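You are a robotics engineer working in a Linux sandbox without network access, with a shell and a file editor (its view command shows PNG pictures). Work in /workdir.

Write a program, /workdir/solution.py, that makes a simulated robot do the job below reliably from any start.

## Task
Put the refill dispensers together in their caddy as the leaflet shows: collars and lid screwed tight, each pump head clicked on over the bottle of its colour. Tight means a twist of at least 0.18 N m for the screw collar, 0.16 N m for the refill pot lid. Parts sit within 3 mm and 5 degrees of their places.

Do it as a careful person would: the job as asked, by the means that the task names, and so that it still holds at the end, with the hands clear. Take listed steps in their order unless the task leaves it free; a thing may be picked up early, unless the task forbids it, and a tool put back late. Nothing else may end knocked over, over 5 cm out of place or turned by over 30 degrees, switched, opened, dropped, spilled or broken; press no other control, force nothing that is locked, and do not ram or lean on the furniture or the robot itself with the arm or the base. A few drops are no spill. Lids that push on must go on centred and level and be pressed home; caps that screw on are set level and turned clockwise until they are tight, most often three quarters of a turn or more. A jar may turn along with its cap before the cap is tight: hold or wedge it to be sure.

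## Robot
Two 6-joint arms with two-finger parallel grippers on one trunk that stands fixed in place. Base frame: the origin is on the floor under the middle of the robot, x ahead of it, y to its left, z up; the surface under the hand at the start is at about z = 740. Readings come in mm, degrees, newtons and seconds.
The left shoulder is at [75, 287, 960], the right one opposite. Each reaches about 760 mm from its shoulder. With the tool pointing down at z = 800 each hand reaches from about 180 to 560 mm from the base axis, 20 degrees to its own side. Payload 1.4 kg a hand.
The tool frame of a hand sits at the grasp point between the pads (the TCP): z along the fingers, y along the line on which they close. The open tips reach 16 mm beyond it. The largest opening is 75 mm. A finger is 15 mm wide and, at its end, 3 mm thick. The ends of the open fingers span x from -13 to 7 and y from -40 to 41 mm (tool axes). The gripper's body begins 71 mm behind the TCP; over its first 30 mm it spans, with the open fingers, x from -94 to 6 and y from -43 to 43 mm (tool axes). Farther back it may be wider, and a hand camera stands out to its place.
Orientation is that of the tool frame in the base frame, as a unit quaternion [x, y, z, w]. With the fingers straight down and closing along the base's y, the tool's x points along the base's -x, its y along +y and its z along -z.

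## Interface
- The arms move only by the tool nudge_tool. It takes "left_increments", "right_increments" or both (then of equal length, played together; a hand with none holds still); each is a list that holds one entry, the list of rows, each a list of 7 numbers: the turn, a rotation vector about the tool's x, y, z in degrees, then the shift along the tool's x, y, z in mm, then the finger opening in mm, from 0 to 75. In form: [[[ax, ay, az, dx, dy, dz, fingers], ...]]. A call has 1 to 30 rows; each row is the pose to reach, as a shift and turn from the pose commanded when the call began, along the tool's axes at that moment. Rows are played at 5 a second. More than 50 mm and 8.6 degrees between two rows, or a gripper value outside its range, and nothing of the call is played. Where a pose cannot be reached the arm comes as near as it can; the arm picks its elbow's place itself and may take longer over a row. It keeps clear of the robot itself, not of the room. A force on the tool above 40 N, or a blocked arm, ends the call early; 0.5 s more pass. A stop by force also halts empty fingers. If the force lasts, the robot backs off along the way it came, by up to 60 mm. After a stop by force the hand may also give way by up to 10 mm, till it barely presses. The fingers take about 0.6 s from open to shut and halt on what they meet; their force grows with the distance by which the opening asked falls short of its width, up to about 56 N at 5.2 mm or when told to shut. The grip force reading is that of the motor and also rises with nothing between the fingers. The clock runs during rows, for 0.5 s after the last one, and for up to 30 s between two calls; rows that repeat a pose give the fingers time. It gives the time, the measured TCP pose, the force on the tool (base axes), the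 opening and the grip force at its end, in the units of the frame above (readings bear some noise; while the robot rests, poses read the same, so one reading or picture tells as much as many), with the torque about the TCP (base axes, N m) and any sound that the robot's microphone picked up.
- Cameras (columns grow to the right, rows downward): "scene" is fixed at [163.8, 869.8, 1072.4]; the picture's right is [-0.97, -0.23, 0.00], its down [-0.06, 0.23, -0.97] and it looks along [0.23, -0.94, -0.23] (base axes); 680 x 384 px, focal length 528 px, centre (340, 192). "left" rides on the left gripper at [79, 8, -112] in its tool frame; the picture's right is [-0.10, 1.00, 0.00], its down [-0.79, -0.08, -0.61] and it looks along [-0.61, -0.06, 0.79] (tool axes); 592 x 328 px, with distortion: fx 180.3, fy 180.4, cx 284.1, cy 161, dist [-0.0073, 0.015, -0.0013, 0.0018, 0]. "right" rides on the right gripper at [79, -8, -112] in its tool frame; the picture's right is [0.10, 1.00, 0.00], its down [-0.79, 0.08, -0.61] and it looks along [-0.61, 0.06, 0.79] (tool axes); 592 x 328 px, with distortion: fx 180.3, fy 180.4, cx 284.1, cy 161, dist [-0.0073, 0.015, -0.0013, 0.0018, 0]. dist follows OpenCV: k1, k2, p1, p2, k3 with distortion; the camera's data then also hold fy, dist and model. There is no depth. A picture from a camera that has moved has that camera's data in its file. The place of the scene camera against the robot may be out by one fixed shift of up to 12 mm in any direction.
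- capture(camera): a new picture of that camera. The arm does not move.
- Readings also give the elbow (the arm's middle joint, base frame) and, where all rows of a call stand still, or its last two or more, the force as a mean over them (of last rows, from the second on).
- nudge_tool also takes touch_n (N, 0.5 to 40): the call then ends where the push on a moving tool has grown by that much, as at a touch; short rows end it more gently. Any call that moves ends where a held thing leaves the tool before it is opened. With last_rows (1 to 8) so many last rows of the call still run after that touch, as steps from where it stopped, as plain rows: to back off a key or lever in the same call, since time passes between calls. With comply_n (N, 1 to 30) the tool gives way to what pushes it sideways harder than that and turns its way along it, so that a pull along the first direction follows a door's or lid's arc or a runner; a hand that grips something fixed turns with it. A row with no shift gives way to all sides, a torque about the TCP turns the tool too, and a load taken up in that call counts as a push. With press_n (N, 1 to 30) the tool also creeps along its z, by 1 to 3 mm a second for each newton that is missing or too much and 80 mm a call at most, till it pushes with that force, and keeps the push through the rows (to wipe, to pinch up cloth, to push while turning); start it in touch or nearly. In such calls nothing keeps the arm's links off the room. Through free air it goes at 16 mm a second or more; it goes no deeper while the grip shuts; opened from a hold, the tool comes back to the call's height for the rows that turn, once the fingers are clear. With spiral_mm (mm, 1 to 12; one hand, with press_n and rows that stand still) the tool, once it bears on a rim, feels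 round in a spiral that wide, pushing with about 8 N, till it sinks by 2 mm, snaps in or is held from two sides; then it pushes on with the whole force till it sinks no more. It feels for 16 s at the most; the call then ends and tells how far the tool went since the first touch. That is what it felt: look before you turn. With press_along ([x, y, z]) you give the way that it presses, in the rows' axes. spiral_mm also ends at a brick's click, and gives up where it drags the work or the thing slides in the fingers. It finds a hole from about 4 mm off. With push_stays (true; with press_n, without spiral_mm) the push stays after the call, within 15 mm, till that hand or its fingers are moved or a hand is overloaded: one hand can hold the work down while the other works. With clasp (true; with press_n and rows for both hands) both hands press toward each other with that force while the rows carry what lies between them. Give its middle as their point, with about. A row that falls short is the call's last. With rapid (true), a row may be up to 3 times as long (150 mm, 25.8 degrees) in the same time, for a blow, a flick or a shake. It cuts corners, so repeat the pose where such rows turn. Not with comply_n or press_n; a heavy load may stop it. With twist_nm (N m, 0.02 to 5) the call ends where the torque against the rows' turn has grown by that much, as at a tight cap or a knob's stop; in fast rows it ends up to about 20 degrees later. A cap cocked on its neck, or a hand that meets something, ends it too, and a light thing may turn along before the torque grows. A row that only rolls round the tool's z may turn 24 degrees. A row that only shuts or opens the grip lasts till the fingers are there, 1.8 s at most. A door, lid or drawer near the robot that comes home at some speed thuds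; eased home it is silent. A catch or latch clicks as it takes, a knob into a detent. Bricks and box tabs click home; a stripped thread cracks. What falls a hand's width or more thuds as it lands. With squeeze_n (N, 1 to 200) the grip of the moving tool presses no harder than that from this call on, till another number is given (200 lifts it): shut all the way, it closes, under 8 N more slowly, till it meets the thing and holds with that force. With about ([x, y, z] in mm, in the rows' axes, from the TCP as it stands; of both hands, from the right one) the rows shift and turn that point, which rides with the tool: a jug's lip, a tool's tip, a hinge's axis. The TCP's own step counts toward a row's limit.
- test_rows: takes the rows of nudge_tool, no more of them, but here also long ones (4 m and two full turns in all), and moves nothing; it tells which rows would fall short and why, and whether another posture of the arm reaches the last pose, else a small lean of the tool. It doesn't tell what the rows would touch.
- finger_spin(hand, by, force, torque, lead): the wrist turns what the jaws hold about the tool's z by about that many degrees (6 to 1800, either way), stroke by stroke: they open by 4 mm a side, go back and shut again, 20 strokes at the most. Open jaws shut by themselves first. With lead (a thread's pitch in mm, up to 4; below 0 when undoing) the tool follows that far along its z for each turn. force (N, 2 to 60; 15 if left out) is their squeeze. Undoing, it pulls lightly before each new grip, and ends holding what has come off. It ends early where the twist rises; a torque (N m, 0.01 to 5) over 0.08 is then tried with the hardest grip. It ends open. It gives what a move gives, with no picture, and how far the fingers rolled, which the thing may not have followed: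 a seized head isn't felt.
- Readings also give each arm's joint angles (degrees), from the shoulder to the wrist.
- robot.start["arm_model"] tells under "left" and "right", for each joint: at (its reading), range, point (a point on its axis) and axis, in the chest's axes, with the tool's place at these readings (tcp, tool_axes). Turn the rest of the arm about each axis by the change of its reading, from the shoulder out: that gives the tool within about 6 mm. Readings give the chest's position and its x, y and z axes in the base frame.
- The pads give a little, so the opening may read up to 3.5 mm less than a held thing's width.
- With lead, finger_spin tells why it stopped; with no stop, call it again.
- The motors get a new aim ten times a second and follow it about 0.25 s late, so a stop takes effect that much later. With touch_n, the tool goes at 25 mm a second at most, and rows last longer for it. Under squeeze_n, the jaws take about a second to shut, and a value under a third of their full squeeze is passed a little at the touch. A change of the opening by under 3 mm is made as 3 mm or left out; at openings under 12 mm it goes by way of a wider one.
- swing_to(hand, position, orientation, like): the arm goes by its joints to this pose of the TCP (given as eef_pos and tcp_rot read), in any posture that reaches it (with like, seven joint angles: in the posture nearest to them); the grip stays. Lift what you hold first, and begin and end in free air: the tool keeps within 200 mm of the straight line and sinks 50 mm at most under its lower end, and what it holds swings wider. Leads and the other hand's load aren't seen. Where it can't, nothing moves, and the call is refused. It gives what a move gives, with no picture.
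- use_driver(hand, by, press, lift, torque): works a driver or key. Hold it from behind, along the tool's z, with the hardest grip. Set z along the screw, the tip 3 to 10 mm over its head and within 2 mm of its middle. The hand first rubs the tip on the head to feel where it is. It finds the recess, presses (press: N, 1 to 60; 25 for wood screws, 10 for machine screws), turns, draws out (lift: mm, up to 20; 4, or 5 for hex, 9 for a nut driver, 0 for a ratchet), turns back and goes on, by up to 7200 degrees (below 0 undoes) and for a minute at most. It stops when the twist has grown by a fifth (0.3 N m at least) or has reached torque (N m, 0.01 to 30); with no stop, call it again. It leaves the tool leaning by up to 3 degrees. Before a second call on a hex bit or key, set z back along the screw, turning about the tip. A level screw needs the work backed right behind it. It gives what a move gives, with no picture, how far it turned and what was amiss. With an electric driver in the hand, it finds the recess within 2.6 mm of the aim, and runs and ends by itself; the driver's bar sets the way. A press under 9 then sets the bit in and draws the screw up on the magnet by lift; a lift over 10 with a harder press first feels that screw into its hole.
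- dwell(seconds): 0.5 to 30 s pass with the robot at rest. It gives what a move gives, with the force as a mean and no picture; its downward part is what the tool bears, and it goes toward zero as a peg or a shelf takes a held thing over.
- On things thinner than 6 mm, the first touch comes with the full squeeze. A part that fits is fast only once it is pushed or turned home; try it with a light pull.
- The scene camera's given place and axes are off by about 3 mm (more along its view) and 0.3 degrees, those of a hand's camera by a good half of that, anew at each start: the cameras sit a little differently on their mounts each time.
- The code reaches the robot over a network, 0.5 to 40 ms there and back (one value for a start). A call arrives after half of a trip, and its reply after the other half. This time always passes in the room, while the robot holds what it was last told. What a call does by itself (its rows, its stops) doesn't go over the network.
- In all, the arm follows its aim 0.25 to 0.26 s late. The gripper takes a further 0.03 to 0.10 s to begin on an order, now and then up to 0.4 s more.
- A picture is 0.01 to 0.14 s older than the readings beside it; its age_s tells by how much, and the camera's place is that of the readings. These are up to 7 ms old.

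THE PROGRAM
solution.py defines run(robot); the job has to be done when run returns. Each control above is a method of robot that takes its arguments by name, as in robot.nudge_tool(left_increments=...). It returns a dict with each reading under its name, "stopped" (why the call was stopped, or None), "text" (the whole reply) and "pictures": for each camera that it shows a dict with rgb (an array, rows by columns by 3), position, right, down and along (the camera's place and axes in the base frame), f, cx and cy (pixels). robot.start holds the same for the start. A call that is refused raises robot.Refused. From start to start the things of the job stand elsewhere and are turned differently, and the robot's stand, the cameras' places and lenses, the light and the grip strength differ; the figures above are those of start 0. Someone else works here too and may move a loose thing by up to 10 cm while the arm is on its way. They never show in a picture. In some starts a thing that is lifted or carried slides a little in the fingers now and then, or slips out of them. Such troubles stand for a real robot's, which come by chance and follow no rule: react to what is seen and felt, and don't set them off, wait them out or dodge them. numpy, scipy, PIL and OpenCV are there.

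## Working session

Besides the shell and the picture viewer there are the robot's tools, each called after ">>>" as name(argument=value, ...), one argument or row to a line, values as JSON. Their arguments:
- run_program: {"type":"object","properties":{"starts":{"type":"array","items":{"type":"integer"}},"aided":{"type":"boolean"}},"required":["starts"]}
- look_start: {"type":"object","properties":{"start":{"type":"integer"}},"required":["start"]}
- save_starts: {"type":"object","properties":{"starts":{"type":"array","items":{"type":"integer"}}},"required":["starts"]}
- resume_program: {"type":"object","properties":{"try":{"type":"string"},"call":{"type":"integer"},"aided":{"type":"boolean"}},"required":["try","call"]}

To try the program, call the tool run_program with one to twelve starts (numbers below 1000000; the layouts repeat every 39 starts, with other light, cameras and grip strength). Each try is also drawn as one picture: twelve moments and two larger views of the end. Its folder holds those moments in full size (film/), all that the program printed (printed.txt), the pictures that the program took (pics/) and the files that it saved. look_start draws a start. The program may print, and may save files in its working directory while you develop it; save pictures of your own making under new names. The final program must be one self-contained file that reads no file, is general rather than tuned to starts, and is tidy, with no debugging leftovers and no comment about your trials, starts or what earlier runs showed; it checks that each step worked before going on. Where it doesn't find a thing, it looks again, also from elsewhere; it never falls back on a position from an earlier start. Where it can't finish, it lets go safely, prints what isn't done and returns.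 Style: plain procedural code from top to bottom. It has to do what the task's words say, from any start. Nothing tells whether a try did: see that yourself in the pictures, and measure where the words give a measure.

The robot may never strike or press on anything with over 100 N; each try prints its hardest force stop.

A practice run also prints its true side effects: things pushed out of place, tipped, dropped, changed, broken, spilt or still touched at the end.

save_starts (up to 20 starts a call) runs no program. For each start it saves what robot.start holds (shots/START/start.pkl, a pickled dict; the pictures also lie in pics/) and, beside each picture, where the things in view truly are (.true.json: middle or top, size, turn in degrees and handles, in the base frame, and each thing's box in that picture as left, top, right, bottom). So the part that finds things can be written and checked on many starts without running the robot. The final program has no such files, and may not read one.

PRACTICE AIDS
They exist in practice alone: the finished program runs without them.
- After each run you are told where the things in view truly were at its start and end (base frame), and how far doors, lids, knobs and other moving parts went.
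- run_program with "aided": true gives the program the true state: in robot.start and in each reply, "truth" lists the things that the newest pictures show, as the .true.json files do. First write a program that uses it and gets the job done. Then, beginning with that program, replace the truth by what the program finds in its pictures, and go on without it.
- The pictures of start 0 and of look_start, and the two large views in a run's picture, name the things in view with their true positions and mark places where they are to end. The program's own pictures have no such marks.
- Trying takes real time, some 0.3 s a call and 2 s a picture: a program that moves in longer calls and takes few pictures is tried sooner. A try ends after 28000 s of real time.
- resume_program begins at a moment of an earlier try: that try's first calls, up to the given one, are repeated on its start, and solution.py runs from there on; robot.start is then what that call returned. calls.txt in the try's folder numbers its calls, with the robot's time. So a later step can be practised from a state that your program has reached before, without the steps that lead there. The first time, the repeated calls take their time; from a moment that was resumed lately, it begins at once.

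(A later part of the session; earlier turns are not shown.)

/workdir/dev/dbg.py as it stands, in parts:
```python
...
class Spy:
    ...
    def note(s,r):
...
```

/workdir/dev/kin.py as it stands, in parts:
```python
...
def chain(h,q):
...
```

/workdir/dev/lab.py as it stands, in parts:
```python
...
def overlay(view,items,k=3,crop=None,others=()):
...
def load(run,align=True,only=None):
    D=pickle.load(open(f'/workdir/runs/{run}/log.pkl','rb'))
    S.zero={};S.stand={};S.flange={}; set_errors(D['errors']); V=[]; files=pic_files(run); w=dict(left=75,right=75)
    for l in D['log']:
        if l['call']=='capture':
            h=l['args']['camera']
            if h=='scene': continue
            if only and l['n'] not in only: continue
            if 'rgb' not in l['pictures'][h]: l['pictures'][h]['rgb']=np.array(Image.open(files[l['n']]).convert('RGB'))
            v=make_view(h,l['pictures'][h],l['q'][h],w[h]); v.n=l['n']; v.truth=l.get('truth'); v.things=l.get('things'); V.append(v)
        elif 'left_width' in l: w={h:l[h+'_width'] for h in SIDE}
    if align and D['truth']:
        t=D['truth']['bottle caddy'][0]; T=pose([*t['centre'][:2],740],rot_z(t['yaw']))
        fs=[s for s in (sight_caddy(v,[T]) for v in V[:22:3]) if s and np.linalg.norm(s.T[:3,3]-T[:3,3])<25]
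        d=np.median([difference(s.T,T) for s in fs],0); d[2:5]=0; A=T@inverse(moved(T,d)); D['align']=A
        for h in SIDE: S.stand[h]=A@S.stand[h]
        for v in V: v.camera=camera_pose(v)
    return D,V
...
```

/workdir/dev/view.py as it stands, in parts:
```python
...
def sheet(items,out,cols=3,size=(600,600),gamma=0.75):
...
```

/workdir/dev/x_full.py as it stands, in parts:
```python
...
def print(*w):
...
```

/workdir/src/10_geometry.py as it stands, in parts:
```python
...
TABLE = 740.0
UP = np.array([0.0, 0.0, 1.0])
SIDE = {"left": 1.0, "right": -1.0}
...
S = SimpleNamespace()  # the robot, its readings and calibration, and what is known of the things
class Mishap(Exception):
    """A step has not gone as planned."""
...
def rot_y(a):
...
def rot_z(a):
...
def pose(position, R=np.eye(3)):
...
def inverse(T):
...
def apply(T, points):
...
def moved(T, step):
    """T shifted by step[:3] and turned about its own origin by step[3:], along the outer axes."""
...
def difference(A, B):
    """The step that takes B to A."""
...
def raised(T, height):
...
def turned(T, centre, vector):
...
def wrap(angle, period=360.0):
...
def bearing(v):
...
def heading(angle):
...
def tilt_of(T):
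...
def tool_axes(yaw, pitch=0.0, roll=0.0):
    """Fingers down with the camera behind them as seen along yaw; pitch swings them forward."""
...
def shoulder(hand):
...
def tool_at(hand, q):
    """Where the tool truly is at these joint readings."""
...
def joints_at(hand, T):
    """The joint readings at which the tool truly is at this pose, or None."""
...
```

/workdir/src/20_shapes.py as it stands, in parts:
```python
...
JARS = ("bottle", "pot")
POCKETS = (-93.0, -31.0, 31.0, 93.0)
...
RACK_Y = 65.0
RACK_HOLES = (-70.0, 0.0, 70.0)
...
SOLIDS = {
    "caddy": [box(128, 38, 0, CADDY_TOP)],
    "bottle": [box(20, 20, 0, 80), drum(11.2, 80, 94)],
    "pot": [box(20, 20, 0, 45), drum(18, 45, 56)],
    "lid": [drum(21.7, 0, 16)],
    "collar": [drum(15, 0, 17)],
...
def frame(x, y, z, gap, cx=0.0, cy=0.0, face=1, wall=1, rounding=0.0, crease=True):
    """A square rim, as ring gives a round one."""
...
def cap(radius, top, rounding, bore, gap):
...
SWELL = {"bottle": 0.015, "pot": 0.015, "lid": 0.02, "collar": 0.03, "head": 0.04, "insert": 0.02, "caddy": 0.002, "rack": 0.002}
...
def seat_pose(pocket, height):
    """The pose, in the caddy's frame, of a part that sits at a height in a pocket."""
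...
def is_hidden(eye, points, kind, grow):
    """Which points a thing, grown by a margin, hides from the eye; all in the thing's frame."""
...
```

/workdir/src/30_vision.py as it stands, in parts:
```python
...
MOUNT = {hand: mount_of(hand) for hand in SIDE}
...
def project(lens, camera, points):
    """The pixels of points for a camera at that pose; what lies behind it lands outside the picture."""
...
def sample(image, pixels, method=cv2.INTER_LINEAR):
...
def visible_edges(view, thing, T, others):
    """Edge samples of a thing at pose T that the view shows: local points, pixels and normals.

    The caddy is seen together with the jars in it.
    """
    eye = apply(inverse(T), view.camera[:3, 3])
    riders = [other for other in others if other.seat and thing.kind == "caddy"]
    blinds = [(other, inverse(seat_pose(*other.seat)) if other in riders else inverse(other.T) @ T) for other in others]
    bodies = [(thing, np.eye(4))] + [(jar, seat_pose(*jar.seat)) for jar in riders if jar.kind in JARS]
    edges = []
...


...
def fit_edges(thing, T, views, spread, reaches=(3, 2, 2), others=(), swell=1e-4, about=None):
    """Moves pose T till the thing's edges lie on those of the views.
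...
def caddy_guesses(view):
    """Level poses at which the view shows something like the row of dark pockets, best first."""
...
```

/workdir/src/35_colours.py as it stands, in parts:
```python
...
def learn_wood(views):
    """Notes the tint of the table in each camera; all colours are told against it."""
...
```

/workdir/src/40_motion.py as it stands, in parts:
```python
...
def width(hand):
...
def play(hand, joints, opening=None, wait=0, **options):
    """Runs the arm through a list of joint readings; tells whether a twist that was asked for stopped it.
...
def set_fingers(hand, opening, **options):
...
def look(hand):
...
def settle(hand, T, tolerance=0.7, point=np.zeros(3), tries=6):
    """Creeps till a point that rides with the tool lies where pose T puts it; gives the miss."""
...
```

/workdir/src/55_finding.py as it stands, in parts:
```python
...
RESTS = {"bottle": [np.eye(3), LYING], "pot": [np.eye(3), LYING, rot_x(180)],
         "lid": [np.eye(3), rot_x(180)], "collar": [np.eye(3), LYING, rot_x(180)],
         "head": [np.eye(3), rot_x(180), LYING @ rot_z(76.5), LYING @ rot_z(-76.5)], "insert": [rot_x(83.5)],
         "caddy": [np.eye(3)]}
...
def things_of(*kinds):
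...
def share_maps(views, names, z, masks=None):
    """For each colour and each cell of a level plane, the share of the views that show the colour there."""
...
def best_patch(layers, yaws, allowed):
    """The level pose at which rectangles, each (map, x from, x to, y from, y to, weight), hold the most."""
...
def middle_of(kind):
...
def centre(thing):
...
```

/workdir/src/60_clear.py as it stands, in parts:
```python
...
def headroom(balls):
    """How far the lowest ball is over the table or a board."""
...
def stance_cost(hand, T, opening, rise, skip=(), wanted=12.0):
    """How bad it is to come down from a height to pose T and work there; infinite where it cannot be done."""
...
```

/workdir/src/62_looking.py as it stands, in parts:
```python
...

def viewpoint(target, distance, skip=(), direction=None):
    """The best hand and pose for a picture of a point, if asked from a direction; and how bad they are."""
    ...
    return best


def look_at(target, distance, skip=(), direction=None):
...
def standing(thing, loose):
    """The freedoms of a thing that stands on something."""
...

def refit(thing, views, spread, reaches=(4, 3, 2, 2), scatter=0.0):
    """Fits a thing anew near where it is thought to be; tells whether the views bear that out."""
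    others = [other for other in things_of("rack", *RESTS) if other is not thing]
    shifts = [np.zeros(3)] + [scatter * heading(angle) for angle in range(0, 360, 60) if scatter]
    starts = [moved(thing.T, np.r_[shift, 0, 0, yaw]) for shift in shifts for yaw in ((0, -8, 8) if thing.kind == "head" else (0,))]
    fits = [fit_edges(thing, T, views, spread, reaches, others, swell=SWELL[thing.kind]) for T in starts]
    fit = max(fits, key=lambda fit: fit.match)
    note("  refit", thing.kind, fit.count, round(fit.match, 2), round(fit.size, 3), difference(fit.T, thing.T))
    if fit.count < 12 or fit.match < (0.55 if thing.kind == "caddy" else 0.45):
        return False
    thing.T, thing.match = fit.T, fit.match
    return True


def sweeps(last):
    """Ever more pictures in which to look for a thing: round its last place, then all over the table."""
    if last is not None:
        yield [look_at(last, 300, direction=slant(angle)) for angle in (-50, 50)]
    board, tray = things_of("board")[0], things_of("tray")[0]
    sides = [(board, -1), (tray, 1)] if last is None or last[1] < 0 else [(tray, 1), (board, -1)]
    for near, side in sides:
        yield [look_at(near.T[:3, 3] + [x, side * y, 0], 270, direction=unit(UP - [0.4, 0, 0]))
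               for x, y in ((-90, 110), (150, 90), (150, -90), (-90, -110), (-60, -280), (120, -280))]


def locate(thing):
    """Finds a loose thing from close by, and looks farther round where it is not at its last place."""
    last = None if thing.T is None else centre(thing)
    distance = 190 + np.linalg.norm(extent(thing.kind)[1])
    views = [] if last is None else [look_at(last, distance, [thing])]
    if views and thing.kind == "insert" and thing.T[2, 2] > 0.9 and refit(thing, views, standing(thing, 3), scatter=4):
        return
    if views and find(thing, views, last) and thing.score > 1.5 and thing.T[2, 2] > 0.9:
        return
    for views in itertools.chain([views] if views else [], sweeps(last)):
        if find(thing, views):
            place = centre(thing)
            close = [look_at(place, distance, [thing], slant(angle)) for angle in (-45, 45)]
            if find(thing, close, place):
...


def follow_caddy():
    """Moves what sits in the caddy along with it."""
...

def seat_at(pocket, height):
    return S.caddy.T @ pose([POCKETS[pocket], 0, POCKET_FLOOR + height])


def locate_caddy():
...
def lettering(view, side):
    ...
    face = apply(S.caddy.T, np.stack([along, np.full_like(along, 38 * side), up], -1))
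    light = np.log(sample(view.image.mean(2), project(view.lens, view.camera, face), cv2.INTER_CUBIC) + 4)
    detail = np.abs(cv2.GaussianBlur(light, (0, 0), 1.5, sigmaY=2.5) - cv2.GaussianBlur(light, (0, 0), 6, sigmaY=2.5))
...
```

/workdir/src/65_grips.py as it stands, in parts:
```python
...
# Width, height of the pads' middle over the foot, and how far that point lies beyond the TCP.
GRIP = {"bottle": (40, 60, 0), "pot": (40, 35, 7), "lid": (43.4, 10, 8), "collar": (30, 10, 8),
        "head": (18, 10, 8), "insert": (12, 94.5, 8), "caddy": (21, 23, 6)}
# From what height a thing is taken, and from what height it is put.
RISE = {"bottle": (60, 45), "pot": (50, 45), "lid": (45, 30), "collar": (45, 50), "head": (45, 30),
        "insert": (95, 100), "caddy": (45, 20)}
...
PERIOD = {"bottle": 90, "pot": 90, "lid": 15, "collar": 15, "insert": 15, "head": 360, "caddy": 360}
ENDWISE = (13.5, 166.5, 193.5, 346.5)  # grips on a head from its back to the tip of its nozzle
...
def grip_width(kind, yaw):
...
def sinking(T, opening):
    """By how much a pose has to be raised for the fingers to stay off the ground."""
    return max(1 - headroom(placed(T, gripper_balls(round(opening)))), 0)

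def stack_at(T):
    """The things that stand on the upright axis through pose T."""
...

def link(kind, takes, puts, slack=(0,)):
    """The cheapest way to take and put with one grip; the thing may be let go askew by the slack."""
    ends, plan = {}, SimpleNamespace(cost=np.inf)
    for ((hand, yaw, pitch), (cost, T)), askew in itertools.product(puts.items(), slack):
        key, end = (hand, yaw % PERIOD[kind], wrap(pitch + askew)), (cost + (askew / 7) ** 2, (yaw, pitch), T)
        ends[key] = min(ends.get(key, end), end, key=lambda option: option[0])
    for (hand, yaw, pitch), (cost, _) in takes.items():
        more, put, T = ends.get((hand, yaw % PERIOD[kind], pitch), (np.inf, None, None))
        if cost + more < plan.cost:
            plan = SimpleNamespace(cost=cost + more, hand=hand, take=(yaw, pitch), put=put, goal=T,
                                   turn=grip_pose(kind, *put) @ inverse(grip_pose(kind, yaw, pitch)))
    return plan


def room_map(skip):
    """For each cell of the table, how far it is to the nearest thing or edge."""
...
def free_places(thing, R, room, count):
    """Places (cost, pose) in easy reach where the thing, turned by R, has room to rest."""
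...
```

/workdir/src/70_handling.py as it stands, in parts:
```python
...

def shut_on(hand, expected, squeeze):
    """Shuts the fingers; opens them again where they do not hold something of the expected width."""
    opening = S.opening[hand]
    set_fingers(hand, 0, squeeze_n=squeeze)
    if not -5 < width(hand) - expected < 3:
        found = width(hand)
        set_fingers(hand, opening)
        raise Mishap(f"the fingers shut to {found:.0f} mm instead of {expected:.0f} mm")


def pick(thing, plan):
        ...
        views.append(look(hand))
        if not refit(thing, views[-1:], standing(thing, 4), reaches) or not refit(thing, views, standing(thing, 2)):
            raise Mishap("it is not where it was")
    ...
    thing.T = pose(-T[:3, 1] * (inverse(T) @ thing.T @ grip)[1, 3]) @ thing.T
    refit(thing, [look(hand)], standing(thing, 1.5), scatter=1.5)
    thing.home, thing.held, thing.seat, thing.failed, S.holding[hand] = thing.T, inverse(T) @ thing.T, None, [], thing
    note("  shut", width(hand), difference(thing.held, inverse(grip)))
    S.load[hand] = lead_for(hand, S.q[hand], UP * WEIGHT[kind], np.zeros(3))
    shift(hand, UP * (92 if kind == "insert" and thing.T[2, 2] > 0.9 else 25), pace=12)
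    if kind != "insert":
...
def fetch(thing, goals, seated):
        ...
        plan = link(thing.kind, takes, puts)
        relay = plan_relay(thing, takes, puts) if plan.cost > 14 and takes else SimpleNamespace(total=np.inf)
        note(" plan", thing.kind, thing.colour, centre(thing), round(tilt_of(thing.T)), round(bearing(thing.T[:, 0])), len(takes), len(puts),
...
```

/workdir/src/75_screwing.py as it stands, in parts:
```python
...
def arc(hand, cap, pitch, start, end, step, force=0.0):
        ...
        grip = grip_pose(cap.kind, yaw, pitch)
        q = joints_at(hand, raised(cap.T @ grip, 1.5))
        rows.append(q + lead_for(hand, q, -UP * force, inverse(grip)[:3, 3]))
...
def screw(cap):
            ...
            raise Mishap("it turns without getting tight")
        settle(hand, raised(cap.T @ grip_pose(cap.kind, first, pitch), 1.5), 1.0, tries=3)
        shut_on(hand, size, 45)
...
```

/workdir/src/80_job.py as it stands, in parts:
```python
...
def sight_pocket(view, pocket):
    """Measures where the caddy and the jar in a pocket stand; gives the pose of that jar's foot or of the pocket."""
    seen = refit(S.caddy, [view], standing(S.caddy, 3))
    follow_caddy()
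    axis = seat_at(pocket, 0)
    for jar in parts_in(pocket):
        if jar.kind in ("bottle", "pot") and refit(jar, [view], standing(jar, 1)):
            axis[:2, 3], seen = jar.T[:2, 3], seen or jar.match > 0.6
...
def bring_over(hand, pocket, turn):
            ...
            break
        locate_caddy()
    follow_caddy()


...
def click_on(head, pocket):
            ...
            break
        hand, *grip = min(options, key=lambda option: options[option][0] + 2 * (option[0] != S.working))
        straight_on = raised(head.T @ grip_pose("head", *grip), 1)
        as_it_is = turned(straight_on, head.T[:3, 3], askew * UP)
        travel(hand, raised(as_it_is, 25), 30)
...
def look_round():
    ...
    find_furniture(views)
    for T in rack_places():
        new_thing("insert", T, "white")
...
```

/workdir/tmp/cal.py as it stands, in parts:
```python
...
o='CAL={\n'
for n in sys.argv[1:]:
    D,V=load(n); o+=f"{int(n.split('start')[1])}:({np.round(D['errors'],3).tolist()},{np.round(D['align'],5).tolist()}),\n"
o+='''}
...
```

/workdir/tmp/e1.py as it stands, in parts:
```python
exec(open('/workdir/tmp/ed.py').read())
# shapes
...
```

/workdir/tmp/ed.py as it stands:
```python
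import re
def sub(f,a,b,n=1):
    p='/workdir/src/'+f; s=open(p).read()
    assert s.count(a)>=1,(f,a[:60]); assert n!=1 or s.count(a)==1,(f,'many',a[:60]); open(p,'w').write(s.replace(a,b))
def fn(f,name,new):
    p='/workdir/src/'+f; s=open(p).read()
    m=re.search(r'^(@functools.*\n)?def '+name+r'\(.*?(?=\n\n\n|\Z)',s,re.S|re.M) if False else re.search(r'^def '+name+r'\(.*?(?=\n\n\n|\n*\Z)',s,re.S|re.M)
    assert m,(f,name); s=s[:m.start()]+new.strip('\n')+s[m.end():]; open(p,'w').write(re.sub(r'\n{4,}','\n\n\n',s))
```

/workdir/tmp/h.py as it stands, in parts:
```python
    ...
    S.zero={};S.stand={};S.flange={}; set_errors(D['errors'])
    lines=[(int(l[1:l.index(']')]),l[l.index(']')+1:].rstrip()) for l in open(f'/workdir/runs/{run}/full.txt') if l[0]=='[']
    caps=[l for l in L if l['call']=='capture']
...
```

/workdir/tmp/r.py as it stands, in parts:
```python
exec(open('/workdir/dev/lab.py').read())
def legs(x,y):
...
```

```bash
cd /workdir; cat > tmp/e2.py <<'E'
exec(open('/workdir/tmp/ed.py').read())
F='62_looking.py'
fn(F,'viewpoint','''
def hidden_share(eye, target, blinds):
    """How much of what lies round a point these things hide from an eye."""
    points = target + 8 * np.vstack([np.eye(3), -np.eye(3)])
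    return np.any([is_hidden(apply(inverse(b.T), eye), apply(inverse(b.T), points), b.kind, 3) for b in blinds], 0).mean()


def viewpoint(target, distance, skip=(), direction=None):
    """The best hand and pose for a picture of a point, if asked from a direction; and how bad they are."""
    best = np.inf, None, None
    blinds = [thing for thing in things_of("rack", *RESTS) if thing not in skip]
    hands = [hand for hand in SIDE if S.holding[hand] is None]
    for hand, yaw, pitch, lean, extra in itertools.product(hands, (0, -35, 35, -70, 70), (12, 25, 0, 38, 50), (19, 7), (0, 35, 70)):
        R = tool_axes(bearing(target - shoulder(hand)) + yaw, pitch)
        ray = R @ rot_y(-lean) @ UP
        eye = target - (distance + extra) * ray
        cost = 0.5 * (hand != S.working) + (extra / 40) ** 2 + 4 * (pitch > 40)
        cost += 12 * (1 + ray @ direction) if direction is not None else (yaw / 90) ** 2 + ((pitch + lean - 30) / 25) ** 2
        T = pose(eye - R @ MOUNT[hand][:3, 3], R)
        if cost < best[0] and (cost := cost + stance_cost(hand, T, 75, 0, wanted=35)) < best[0]:
            best = min(best, (cost + 8 * hidden_share(eye, target, blinds), hand, T), key=lambda option: option[0])
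    return best
''')
fn(F,'refit','''
def refit(thing, views, spread, reaches=(4, 3, 2, 2), scatter=0.0):
    """Fits a thing anew near where it is thought to be; tells whether the views bear that out, None where they hide it."""
    others = [other for other in things_of("rack", *RESTS) if other is not thing]
    shifts = [np.zeros(3)] + [scatter * heading(angle) for angle in range(0, 360, 60) if scatter]
    starts = [moved(thing.T, np.r_[shift, 0, 0, yaw]) for shift in shifts for yaw in ((0, -8, 8) if thing.kind == "head" else (0,))]
    fits = [fit_edges(thing, T, views, spread, reaches, others, swell=SWELL[thing.kind]) for T in starts]
    fit = max(fits, key=lambda fit: fit.match)
    note("  refit", thing.kind, fit.count, round(fit.match, 2), round(fit.size, 3), difference(fit.T, thing.T))
    if fit.count < 12:
        return None
    if fit.match < (0.6 if thing.kind in ("caddy", "rack") else 0.45):
        return False
    thing.T, thing.match = fit.T, fit.match
    if thing is S.caddy:
        follow_caddy()
    return True


def rack_places():
    return [things_of("rack")[0].T @ pose([along, 0, 10]) for along in RACK_HOLES]


def in_rack(thing):
    return thing.kind == "insert" and thing.seat is None and thing.T[2, 2] > 0.9


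def resight(thing, views, loose, reaches=(4, 3, 2, 2), scatter=0.0):
    """Like refit for a thing that stands about; an insert in the rack is placed by the rack."""
    if in_rack(thing):
        rack, board = things_of("rack")[0], things_of("board")[0]
        if refit(rack, views[-1:], [4, 4, 1, 0.2, 0.2, 2], (6, 4, 3, 2, 2), 6):
            board.T = pose([*apply(rack.T, [0, -RACK_Y, 0])[:2], TABLE], rot_z(bearing(rack.T[:, 0])))
            for insert in filter(in_rack, things_of("insert")):
                insert.T = min(rack_places(), key=lambda T: np.linalg.norm((T - insert.T)[:3, 3]))
            loose, reaches, scatter = 0.3, (2, 2), 0
    return refit(thing, views, standing(thing, loose), reaches, scatter)
''')
sub(F,'''    if views and thing.kind == "insert" and thing.T[2, 2] > 0.9 and refit(thing, views, standing(thing, 3), scatter=4):''','''    if views and in_rack(thing) and resight(thing, views, 3, scatter=4):''')
fn(F,'seat_at','''
def seat_at(pocket, height):
    return S.caddy.T @ seat_pose(pocket, height)
''')
fn(F,'locate_caddy','''
def likely_caddies(views):
    """Poses near which the views may show the caddy, going by its empty pockets and by the colours of its jars."""
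    jars, yaw = [jar for jar in things_of(*JARS) if jar.seat], bearing(S.caddy.T[:, 0])
    guesses = [pose(T[:3, 3], rot_z(yaw + wrap(bearing(T[:, 0]) - yaw, 180))) @ pose([along, 0, 0])
               for view in views if len(jars) < 3 for _, T in caddy_guesses(view)[:2] for along in (0, -62, 62)]
    layers = []
    for jar in jars:
        share, x = share_maps(views, (jar.colour,), jar.T[2, 3] + SOLIDS[jar.kind][0][2][2])[0], POCKETS[jar.seat[0]]
        layers += [(share, x - 20, x + 20, -20, 20, 2), (share, x - 32, x + 32, -32, 32, -0.7)]
    if layers:
        T = best_patch(layers, yaw + np.arange(-60, 61, 4), True)
        guesses += [T] + [moved(T, np.r_[size * heading(angle), 0, 0, 0]) for size in (9, 18) for angle in range(0, 360, 45)]
    return guesses


def locate_caddy():
    """Finds the caddy from close by, and looks farther round where it is not at its last place."""
    caddy, inside = S.caddy, [thing for thing in S.things if thing.seat]

    def shows(view):
        return refit(caddy, [view], standing(caddy, 5), (6, 4, 3, 2, 2)) and caddy.match > 0.72

    first = look_at(centre(caddy), 260, inside + [caddy])
    if shows(first):
        return
    for views in itertools.chain([[first]], sweeps(centre(caddy))):
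        fits = [fit_edges(caddy, T, views, standing(caddy, 10), (7, 5, 3, 2, 2), inside) for T in likely_caddies(views)]
        best = max(fits, key=lambda fit: fit.match * (fit.count > 60))
        note("  caddy search", len(views), best.count, best.match, difference(best.T, caddy.T))
        if best.match > 0.65 and best.count > 60:
            caddy.T = best.T
            follow_caddy()
            if shows(look_at(centre(caddy), 260, inside + [caddy])):
                return
    raise Mishap("the caddy is not to be seen")
''')
sub(F,'light = np.log(sample(view.image.mean(2), project(view.lens, view.camera, face), cv2.INTER_CUBIC) + 4)','light = np.log(sample(view.image.mean(2), project(view.lens, view.camera, face), cv2.INTER_CUBIC).clip(0) + 4)')

F='65_grips.py'
sub(F,'''"lid": (43.4, 10, 8), "collar": (30, 10, 8),
        "head": (18, 10, 8), "insert": (12, 94.5, 8)''','''"lid": (43.4, 11, 8), "collar": (30, 11.5, 8),
        "head": (18, 11.5, 8), "insert": (12, 97, 8)''')
fn(F,'grips','''
def grips(kind, rolls):
    """The grips on a kind of thing, as the hand's yaw, pitch and roll in the thing's frame."""
    yaws = {"caddy": (90, 270), "head": (65, 90, 115, 262, 270, 278) + ENDWISE}.get(kind, range(0, 360, PERIOD[kind]))
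    low, high = {"caddy": (7.5, 45), "insert": (-45, 60)}.get(kind, (-180, 180))
    return itertools.product(yaws, np.arange(low, high, 7.5), rolls)
''')
fn(F,'grip_pose','''
def grip_pose(kind, yaw, pitch, roll=0):
    """The tool's pose in the frame of a thing that it grips."""
    _, height, beyond = GRIP[kind]
    R = tool_axes(yaw, pitch, roll)
    if yaw in ENDWISE:
        return pose([0, -8.5, 14] - R @ [-4, 0, 10], R)
    return pose(height * UP - beyond * R[:, 2], R)
''')
sub(F,'return max(1 - headroom(','return max(2.5 - headroom(')
fn(F,'stances','''
def stances(thing, places, putting, seated=False, rolls=(0,)):
    """For each hand and grip, the cheapest of the places (cost, pose) at which it can take or put the thing."""
    kind, best = thing.kind, {}
    for extra, T in places:
        skip = [thing] + (stack_at(T) if seated else []) + (things_of("rack") if kind == "insert" and T[2, 2] > 0.9 else [])
        for grip in grips(kind, rolls):
            yaw, pitch, roll = grip
            P, opening = T @ grip_pose(kind, *grip), grip_width(kind, yaw) + (10 if putting else 17)
            if P[2, 2] > -0.55 or abs(P[2, 1]) > 0.1 + abs(roll) / 57 or seated and yaw in ENDWISE:
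                continue
            sink = sinking(P, opening) if P[2, 3] < TABLE + 45 else 0
            base = extra + ((180 - tilt_of(P)) / 28) ** 2 + (sink / (4 if putting else 2.2)) ** 2 + (roll / 12) ** 2
            base += 1.5 * np.cos(np.radians(yaw)) ** 2 * seated + 2 * (yaw in ENDWISE)
            base += (kind == "head") * seated * (max(abs(pitch) - 15, 0) / 5) ** 2
            base += sum(5 * (np.abs(difference(P, failed)) < 15).all() for failed in thing.failed)
            for hand in SIDE:
                known = best.get((hand, grip), (np.inf,))[0]
                if sink < (9 if putting else 5.5) and base < known:
                    cost = base + stance_cost(hand, raised(P, sink), opening, RISE[kind][putting], skip)
                    if cost < known and not putting and kind != "insert":
                        eye = (P @ MOUNT[hand])[:3, 3]
                        cost += sum(1.5 * hidden_share(eye + UP * z, centre(thing), things_of("rack")) for z in (0, 12, 45))
                    if cost < known:
                        best[hand, grip] = cost, T
    return best
''')
fn(F,'link','''
def link(kind, takes, puts, slack=(0,)):
    """The cheapest way to take and put with one grip; the thing may be let go askew by the slack."""
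    ends, plan = {}, SimpleNamespace(cost=np.inf)
    for ((hand, put), (cost, T)), askew in itertools.product(puts.items(), slack):
        key, end = (hand, put[0] % PERIOD[kind], wrap(put[1] + askew), put[2]), (cost + (askew / 7) ** 2, put, T)
        ends[key] = min(ends.get(key, end), end, key=lambda option: option[0])
    for (hand, take), (cost, _) in takes.items():
        more, put, T = ends.get((hand, take[0] % PERIOD[kind], *take[1:]), (np.inf, None, None))
        if cost + more < plan.cost:
            plan = SimpleNamespace(cost=cost + more, hand=hand, take=take, put=put, goal=T,
                                   turn=grip_pose(kind, *put) @ inverse(grip_pose(kind, *take)))
    return plan
''')
fn(F,'plan_relay','''
def plan_relay(thing, puts):
    """The best move to another place on the table, from where the thing can go on or at least lies better.

    A small thing that stands far out may be taken with the fingers leaning sideways.
    """
    kind, room, best = thing.kind, room_map(thing), SimpleNamespace(total=np.inf)
    takes = stances(thing, [(0, thing.T)], False)
    if kind in ("lid", "collar", "head") and abs(thing.T[2, 2]) > 0.9 and min(takes.values(), default=[99], key=lambda take: take[0])[0] > 6:
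        takes = stances(thing, [(0, thing.T)], False, rolls=(0, -8, 8, -16, 16))
    rolls = {grip[2] for _, grip in takes}
    for rest in sorted(RESTS[kind], key=lambda R: -R[2, 2]):
        yaws = range(0, PERIOD[kind] if rest[2, 2] > 0.9 else 360, 30)
        places = sorted((place for yaw in yaws for place in free_places(thing, rot_z(yaw) @ rest, room, 3)), key=lambda p: p[0])
        for cost, T in places if rest[2, 2] > thing.T[2, 2] - 0.2 and rest[2, 2] < thing.T[2, 2] + 1.3 else ():
            dead_end = 40 + tilt_of(T) / 2
            if cost + 2 + dead_end * (rest[2, 2] < 0.9) * (best.total < 40) < best.total:
                plan = link(kind, takes, stances(thing, [(cost, T)], True, rolls=rolls), (0,) if kind == "caddy" else (0, -7.5, 7.5, -15, 15))
                if plan.cost < best.total:
                    plan.total = plan.cost + min(link(kind, stances(thing, [(0, T)], False), puts).cost, dead_end)
                    best = min(best, plan, key=lambda option: option.total)
    return best
''')
sub(F,'hidden_share(eye + UP * z, centre(thing), ','hidden_share(eye + UP * z, apply(T, middle_of(kind)), ')

F='70_handling.py'
fn(F,'shut_on','''
def shut_on(hand, expected, squeeze):
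    """Shuts the fingers; opens them again where they do not hold something of the expected width."""
    opening = S.opening[hand]
    play(hand, [S.q[hand]] * 2, 0, 1, squeeze_n=squeeze)
    if not -5 < width(hand) - expected < 3 + expected / 12:
        found = width(hand)
        set_fingers(hand, opening)
        raise Mishap(f"the fingers shut to {found:.0f} mm instead of {expected:.0f} mm")
''')
sub(F,'''        if not refit(thing, views[-1:], standing(thing, 4), reaches) or not refit(thing, views, standing(thing, 2)):''','''        if resight(thing, views[-1:], 4, reaches) is False or not in_rack(thing) and resight(thing, views, 2) is False:''')
sub(F,'''    refit(thing, [look(hand)], standing(thing, 1.5), scatter=1.5)
''','''    refit(thing, [look(hand)], standing(thing, 0.4 if in_rack(thing) else 1.5), scatter=1.5)
''')
sub(F,'UP * (92 if kind == "insert" and thing.T[2, 2] > 0.9 else 25)','UP * (92 if in_rack(thing) else 25)')
sub(F,'relay = plan_relay(thing, takes, puts) if plan.cost > 14 and takes else','relay = plan_relay(thing, puts) if plan.cost > 14 else')
fn(F,'rack_places','')
F='75_screwing.py'
sub(F,'q = joints_at(hand, raised(cap.T @ grip, 1.5))','q = joints_at(hand, cap.T @ grip)')
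sub(F,'settle(hand, raised(cap.T @ grip_pose(cap.kind, first, pitch), 1.5), 1.0, tries=3)','settle(hand, cap.T @ grip_pose(cap.kind, first, pitch), 1.0, tries=3)')
F='80_job.py'
sub(F,'''    seen = refit(S.caddy, [view], standing(S.caddy, 3))
    follow_caddy()
''','''    seen = refit(S.caddy, [view], standing(S.caddy, 3))
    follow_caddy()
''')
sub(F,'jar.kind in ("bottle", "pot")','jar.kind in JARS')
sub(F,'''        locate_caddy()
    follow_caddy()
''','''        locate_caddy()
''')
sub(F,'hand, *grip = min(options','hand, grip = min(options')
sub(F,'straight_on = raised(head.T @ grip_pose("head", *grip), 1)\n        as_it_is = turned(straight_on, head.T[:3, 3], askew * UP)','as_it_is = turned(head.T @ grip_pose("head", *grip), head.T[:3, 3], askew * UP)')
E
python3 tmp/e2.py; python3 dev/build.py dev/dbg.py dev/x_full.py
cat > tmp/c.py <<'E'
"""compound caddy fits on logged pictures"""
exec(open('/workdir/dev/lab.py').read())
for run in sys.argv[1:]:
    D=pickle.load(open(f'/workdir/runs/{run}/log.pkl','rb'))
    ns=[int(l[1:l.index(']')]) for l in open(f'/workdir/runs/{run}/full.txt') if 'refit caddy' in l]
    old={int(l[1:l.index(']')]):l.split()[3:5] for l in open(f'/workdir/runs/{run}/full.txt') if 'refit caddy' in l}
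    D,V=load(run,False,ns[::4]); o=[]
    for v in V:
        S.things=[SimpleNamespace(kind=t[1],colour=t[2],T=t[3] if t[4] is None else tool_at(v.hand,v.q)@t[4],held=t[4],seat=t[5]) for t in v.things if t[3] is not None]
        S.caddy=things_of('caddy')[0]; t0=time.time()
        f=fit_edges(S.caddy,S.caddy.T,[v],standing(S.caddy,4),(4,3,2,2),[t for t in S.things if t is not S.caddy],.002)
        o.append(f'{v.n}:{old[v.n][0]}/{old[v.n][1]}>{f.count}/{f.match:.2f}')
    print(run,*o,round(time.time()-t0,2))
E
export OMP_NUM_THREADS=1 OPENBLAS_NUM_THREADS=1; python3 tmp/c.py 026_start44 026_start65 026_start54
```

```text
2152 linesTraceback (most recent call last):
  File "/workdir/tmp/c.py", line 11, in <module>
    f=fit_edges(S.caddy,S.caddy.T,[v],standing(S.caddy,4),(4,3,2,2),[t for t in S.things if t is not S.caddy],.002)
  File "/workdir/src/30_vision.py", line 130, in fit_edges
    points, pixels, normals = visible_edges(view, thing, T, others)
                              ~~~~~~~~~~~~~^^^^^^^^^^^^^^^^^^^^^^^^
  File "/workdir/src/30_vision.py", line 82, in visible_edges
    blinds = [(other, inverse(seat_pose(*other.seat)) if other in riders else inverse(other.T) @ T) for other in others]
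                                                         ^^^^^^^^^^^^^^^
ValueError: The truth value of an array with more than one element is ambiguous. Use a.any() or a.all()
```

```bash
cd /workdir; export OMP_NUM_THREADS=1 OPENBLAS_NUM_THREADS=1; sed -i 's/SimpleNamespace(kind=t\[1\],colour/SimpleNamespace(number=t[0],kind=t[1],colour/' tmp/c.py; python3 tmp/c.py 026_start44 026_start65 026_start54
```

```text
026_start44 60:158/0.92>158/0.92 67:159/0.97>159/0.96 89:150/0.99>150/0.99 117:127/0.93>238/0.92 147:106/0.94>342/0.86 176:53/0.91>224/0.89 210:45/0.92>359/0.91 249:39/0.97>434/0.85 283:37/0.91>404/0.84 317:27/0.93>325/0.87 350:52/0.81>365/0.82 408:43/0.97>264/0.80 469:64/0.85>252/0.82 491:12/1.0>139/0.84 552:25/0.32>160/0.43 596:30/0.9>165/0.67 637:40/0.97>340/0.90 671:40/0.96>336/0.93 713:46/0.88>356/0.81 744:39/0.93>355/0.81 789:38/0.97>354/0.80 809:37/0.97>354/0.81 841:29/0.93>213/0.79 884:40/0.91>348/0.85 908:41/0.87>349/0.89 952:40/0.89>386/0.88 976:40/0.94>386/0.84 1027:45/0.87>380/0.89 1047:46/0.97>380/0.88 0.05
026_start65 60:150/0.98>150/0.98 68:155/0.96>155/0.96 83:148/0.99>148/0.99 110:131/0.98>241/0.89 146:104/0.98>342/0.89 183:52/0.91>226/0.90 215:46/0.88>361/0.89 256:38/0.99>412/0.80 295:32/0.92>384/0.76 332:26/0.88>345/0.84 364:41/0.94>365/0.78 418:25/0.76>265/0.71 447:29/0.49>245/0.34 0.05
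026_start54 60:157/0.96>157/0.96 67:155/0.98>155/0.98 88:150/1.0>150/1.00 115:130/0.98>240/0.97 142:104/0.98>339/0.95 177:53/0.94>226/0.95 209:46/0.96>361/0.91 243:40/0.94>447/0.89 281:41/0.89>405/0.80 316:31/0.91>369/0.86 348:51/0.89>362/0.86 430:32/0.64>267/0.76 0.05
```

```bash
cd /workdir; export OMP_NUM_THREADS=1 OPENBLAS_NUM_THREADS=1; cat > tmp/e3.py <<'E'
exec(open('/workdir/tmp/ed.py').read())
F='62_looking.py'
sub(F,'''    caddy, inside = S.caddy, [thing for thing in S.things if thing.seat]
''','''    caddy, inside = S.caddy, [thing for thing in S.things if thing.seat]
    enough = 0.75 - 0.035 * min(len(inside), 4)
''')
sub(F,'caddy.match > 0.72','caddy.match > enough')
sub(F,'best.match > 0.65 and','best.match > enough and')
sub(F,'(0.6 if thing.kind in ("caddy", "rack")','(0.55 if thing.kind in ("caddy", "rack")')
E
python3 tmp/e3.py; cat > tmp/c2.py <<'E'
exec(open('/workdir/dev/lab.py').read())
for run,groups in (('026_start44',[[554],[556,558],[117],[147],[176],[317]]),('026_start65',[[447],[467],[469,471],[110],[146]]),('026_start54',[[394],[396,398]])):
    D=pickle.load(open(f'/workdir/runs/{run}/log.pkl','rb')); caps=[l['n'] for l in D['log'] if l['call']=='capture']
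    groups=[[min(caps,key=lambda c:abs(c-n)) for n in g] for g in groups]
    D,V=load(run,False,sum(groups,[])+caps[:14]); learn_wood(V[:14])
    for g in groups:
        views=[v for v in V if v.n in g]; v=views[0]
        S.things=[SimpleNamespace(number=t[0],kind=t[1],colour=t[2],T=t[3] if t[4] is None else tool_at(v.hand,v.q)@t[4],held=t[4],seat=t[5]) for t in v.things if t[3] is not None]
        caddy=S.caddy=things_of('caddy')[0]; t0=time.time(); inside=[t for t in S.things if t.seat]
        caddy.T=moved(caddy.T,np.array([30,-20,0,0,0,20.])); follow_caddy()
        G=likely_caddies(views); fits=[fit_edges(caddy,T,views,standing(caddy,10),(7,5,3,2,2),inside) for T in G]
        best=max(fits,key=lambda f:f.match*(f.count>60)); tr=[t for t in v.truth if t['name']=='bottle caddy']
        print(run,g,len(inside),len(G),best.count,round(best.match,2),best.T[:2,3],round(bearing(best.T[:,0]),1),[(t['centre'],t['yaw']) for t in tr],sum(f.match>best.match-.05 for f in fits),round(time.time()-t0,1))
E
python3 tmp/c2.py
```

```text
026_start44 [555] 10 17 188 0.49 [291.52   2.53] 78.5 [([322.0, 62.0, 755.0], 81.0)] 8 2.0
026_start44 [555, 558] 10 17 500 0.4 [304.11  64.41] 91.4 [([322.0, 62.0, 755.0], 81.0)] 2 2.9
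026_start44 [117] 1 23 238 0.92 [315.7   57.38] 80.0 [([322.0, 62.0, 755.0], 81.0)] 6 0.8
026_start44 [147] 2 23 342 0.87 [315.38  57.07] 79.6 [([322.0, 62.0, 755.0], 81.0)] 3 1.2
026_start44 [176] 3 17 224 0.89 [315.57  57.74] 79.8 [([322.0, 62.0, 755.0], 81.0)] 2 1.1
026_start44 [317] 7 17 316 0.65 [311.27  58.59] 77.6 [([322.0, 62.0, 755.0], 81.0)] 1 1.9
026_start65 [447] 8 17 161 0.81 [289.04  -1.94] 78.3 [([275.0, -6.0, 755.0], 77.0)] 1 1.9
026_start65 [465] 8 17 353 0.32 [ 617.4 -333.1] 119.0 [([275.0, -6.0, 755.0], 77.0)] 15 2.0
026_start65 [471, 471] 8 17 1 0.78 [ 225.99 -417.01] 49.9 [([275.0, -6.0, 755.0], 77.0)] 1 1.9
026_start65 [110] 1 23 241 0.89 [315.74   3.3 ] 90.2 [([301.0, -1.0, 755.0], 89.0)] 1 0.8
026_start65 [146] 2 23 342 0.89 [314.39   4.31] 90.4 [([301.0, -1.0, 755.0], 89.0)] 4 1.2
026_start54 [394] 8 17 261 0.77 [314.87  16.86] 89.9 [([321.0, 18.0, 755.0], 91.0)] 3 2.0
026_start54 [397, 397] 8 17 351 0.89 [314.94  16.97] 89.9 [([321.0, 18.0, 755.0], 91.0)] 3 2.0
```

```bash
cd /workdir; export OMP_NUM_THREADS=1 OPENBLAS_NUM_THREADS=1; cat > tmp/o.py <<'E'
"""o.py run n,n,.. [kind]: whole pictures with the known things' edges"""
exec(open('/workdir/dev/lab.py').read())
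it=[]
for a in sys.argv[1:]:
    run,ns=a.split(':'); D=pickle.load(open(f'/workdir/runs/{run}/log.pkl','rb')); caps=[l['n'] for l in D['log'] if l['call']=='capture']
    ns=[min(caps,key=lambda c:abs(c-int(n))) for n in ns.split(',')]; D,V=load(run,False,ns)
    for v in V:
        S.things=[SimpleNamespace(number=t[0],kind=t[1],colour=t[2],T=t[3] if t[4] is None else tool_at(v.hand,v.q)@t[4],held=t[4],seat=t[5]) for t in v.things if t[3] is not None]
        it.append((overlay(v,[(t,t.T) for t in S.things],2,None,S.things)[:,130:-200],None,False,f'{run[-2:]} {v.n}'))
sheet(it,'/workdir/tmp/a.png',2 if len(it)<5 else 3,(854,656) if len(it)<5 else (640,492),.8)
E
rm -f tmp/a.png; python3 tmp/o.py 026_start44:552,555,558,592; awk -F'[][]' '$2>=548 && $2<=594' runs/026_start44/full.txt | cut -c1-150
```

```text
[548]    tighten -32.5 0.31 [-0.22, -0.03, 0.35]
[552]   refit caddy 25 0.32 -0.0 [-2.39  0.54 -0.03 -0.    0.   -2.51]
[552]   refit bottle 66 0.41 0.014 [ 2.12 -0.66  0.06  0.    0.02 -0.09]
[552] a collar on the pink bottle: the caddy is not where it was
[555]   refit caddy 40 0.39 -0.0 [ 3.84  0.57 -0.    0.    0.   -2.02]
[588] a collar on the pink bottle: the caddy is not to be seen
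[592]   refit caddy 29 0.88 -0.0 [ 0.03 -0.75 -0.01 -0.    0.    0.01]
[593]   refit caddy 27 0.88 -0.0 [ 0.07  0.3  -0.03 -0.    0.   -0.01]
[593]   refit bottle 67 0.6 0.003 [ 1.18 -0.56  0.03 -0.01 -0.    0.16]
[593]   refit collar 33 0.82 0.062 [-0.87  0.22 -3.1   0.11 -1.07 -0.  ]
[593]   seat True [-0.87  0.22 -3.1   0.11 -1.07 -0.  ]
[593]   strokes left 0 -201 -14
```

View /workdir/tmp/a.png

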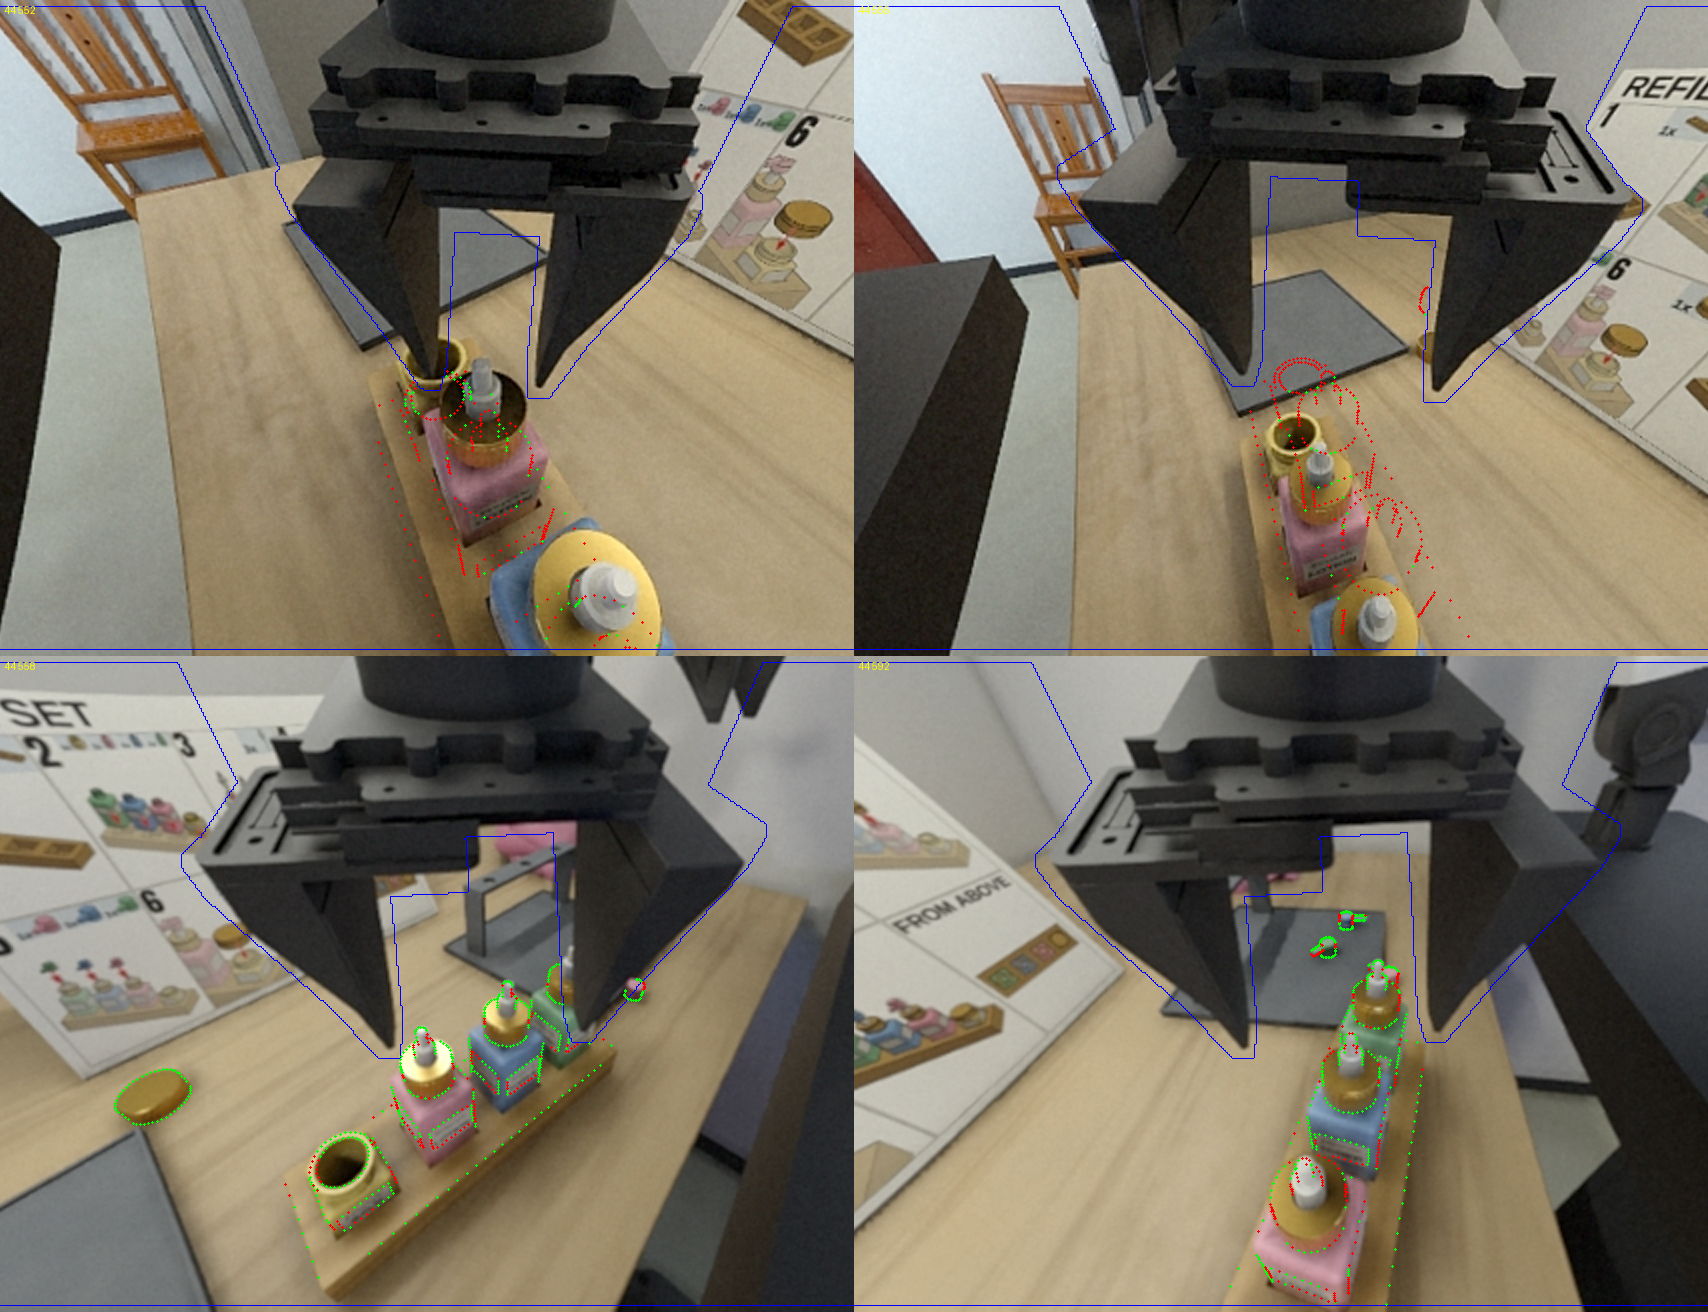

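```bash
cd /workdir; export OMP_NUM_THREADS=1 OPENBLAS_NUM_THREADS=1; python3 dev/calls.py 026_start44 547 557 -q | cut -c1-330; python3 - <<'E'
import pickle,numpy as np
D=pickle.load(open('/workdir/runs/026_start44/log.pkl','rb'))
for n in (551,552,554,555):
    l=D['log'][n-1]; print(n,l['call'],l.get('time'),l.get('right_eef_pos'),l.get('right_joint angles'),l['q']['right'].round(1),{k:v for k,v in l['pictures'].get('right',{}).items() if k in('position','age_s')} if l.get('pictures') else '',[k for k in l if k not in('args','things','truth')])
E
```

```text
547 r 4 [ 0.  -0.   1.4 -0.1 -0.1  0.   0. ] | [318.  109.9 852.8] [-3.1 -4.7  4.4] 29.0 [56.5 64.3 34.7 76.8 89.  11. ] ["right joints allow a turn about the tool's z of: [100.0, -130.0]"]
548 r 4 [ 0.  -0.   1.2 -0.  -0.1  0.   0. ] | [318.  109.8 852.8] [2.1 3.1 8. ] 29.0 [56.4 63.8 35.6 76.2 89.  12. ] ["right joints allow a turn about the tool's z of: [100.0, -130.0]"]
549 r 4 [ -0.7  -1.   -2.4  -0.9   2.  -18.5   0. ] | [317.8 108.8 854.3] [-3.2 -4.  -0.2] 29.0 [56.3 63.5 36.  76.1 88.8 11.8] ["right joints allow a turn about the tool's z of: [100.0, -130.0]"]
550 r 2 [ 0.  0.  0.  0.  0.  0. 41.] | [318.1 109.3 854.1] [-2.3 -2.8 -0.5] 41.2 [56.3 63.6 35.7 76.2 88.8 11.7] ["right joints allow a turn about the tool's z of: [100.0, -130.0]"]
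551 r 5 [ -0.2  -0.   -0.3  -1.7   0.8 -26.3  41. ] | [338.1 137.1 876.5] [-6.5 -9.1 -4.8] 41.2 [56.2 67.  23.7 76.9 88.8 11.8] ["right joints allow a turn about the tool's z of: [110.0, -130.0]"]
553 r 6 [ -1.6  -7.7   0.1 -33.4   5.2   5.4  41. ] | [339.5 136.9 872.3] [5.  7.5 0.7] 41.2 [56.  67.3 24.  76.5 88.8 11.9] ["right joints allow a turn about the tool's z of: [100.0, -130.0]"]
554 r 6 [ -0.3  -4.6  -7.2  35.7 -11.4 -50.6  75. ] | [317.3  95.6 908.3] [5.  6.7 2.4] 75.1 [56.1 42.2 62.5 59.7 89.   5.3] ["right joints allow a turn about the tool's z of: [110.0, -120.0]"]
556 r 25 [  13.4   10.2   63.3  292.6 -276.6 -184.4   75. ] | [ 330.7 -340.6  996. ] [0.5 0.6 0.4] 75.1 [-9.2  6.4 93.6 76.1 89.9  3.8] ["right joints allow a turn about the tool's z of: [120.0, -130.0]"]
557 l 15 [   7.7  -11.    53.2  104.  -241.    77.8   75. ] | [276.   89.7 919.5] [ 0.6 -0.1  1.6] 75.1 [ 43.4   5.3 112.1  49.4  89.5   3.9] ["left joints allow a turn about the tool's z of: [130.0, -120.0]"]
551 nudge_tool 1071.7 [338.1, 137.1, 876.5] [56.2, 67.0, 0.0, 23.7, 76.9, 88.8, 11.8] [56.4 63.6 35.7 76.2 88.8 11.7]  ['call', 'stopped', 'text', 'time', 'left_eef_pos', 'left_tcp_rot', 'left_wrist_force', 'left_ft_torque', 'left_width', 'left_gripper_force', 'left_joint angles', 'left_elbow', 'right_eef_pos', 'right_tcp_rot', 'right_wrist_force', 'right_ft_torque', 'right_width', 'right_gripper_force', 'right_joint angles', 'right_elbow', "right joints allow a turn about the tool's z of", 'chest position', 'chest axes', 'pictures', 'q', 'opening', 'n']
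552 capture None None None [56.3 67.  23.7 77.  88.8 11.8] {'position': array([276. ,  56.5, 969.6]), 'age_s': 0.032} ['call', 'stopped', 'text', 'taken', 'pictures', 'q', 'opening', 'n']
554 nudge_tool 1075.5 [317.3, 95.6, 908.3] [56.1, 42.2, 0.0, 62.5, 59.7, 89.0, 5.3] [56.1 67.3 24.  76.5 88.8 11.9]  ['call', 'stopped', 'text', 'time', 'left_eef_pos', 'left_tcp_rot', 'left_wrist_force', 'left_mean force', 'left_ft_torque', 'left_width', 'left_gripper_force', 'left_joint angles', 'left_elbow', 'right_eef_pos', 'right_tcp_rot', 'right_wrist_force', 'right_mean force', 'right_ft_torque', 'right_width', 'right_gripper_force', 'right_joint angles', 'right_elbow', "right joints allow a turn about the tool's z of", 'chest position', 'chest axes', 'pictures', 'q', 'opening', 'n']
555 capture None None None [56.1 42.2 62.5 59.7 88.9  5.3] {'position': array([259.1,   5.6, 995.4]), 'age_s': 0.043} ['call', 'stopped', 'text', 'taken', 'pictures', 'q', 'opening', 'n']
```

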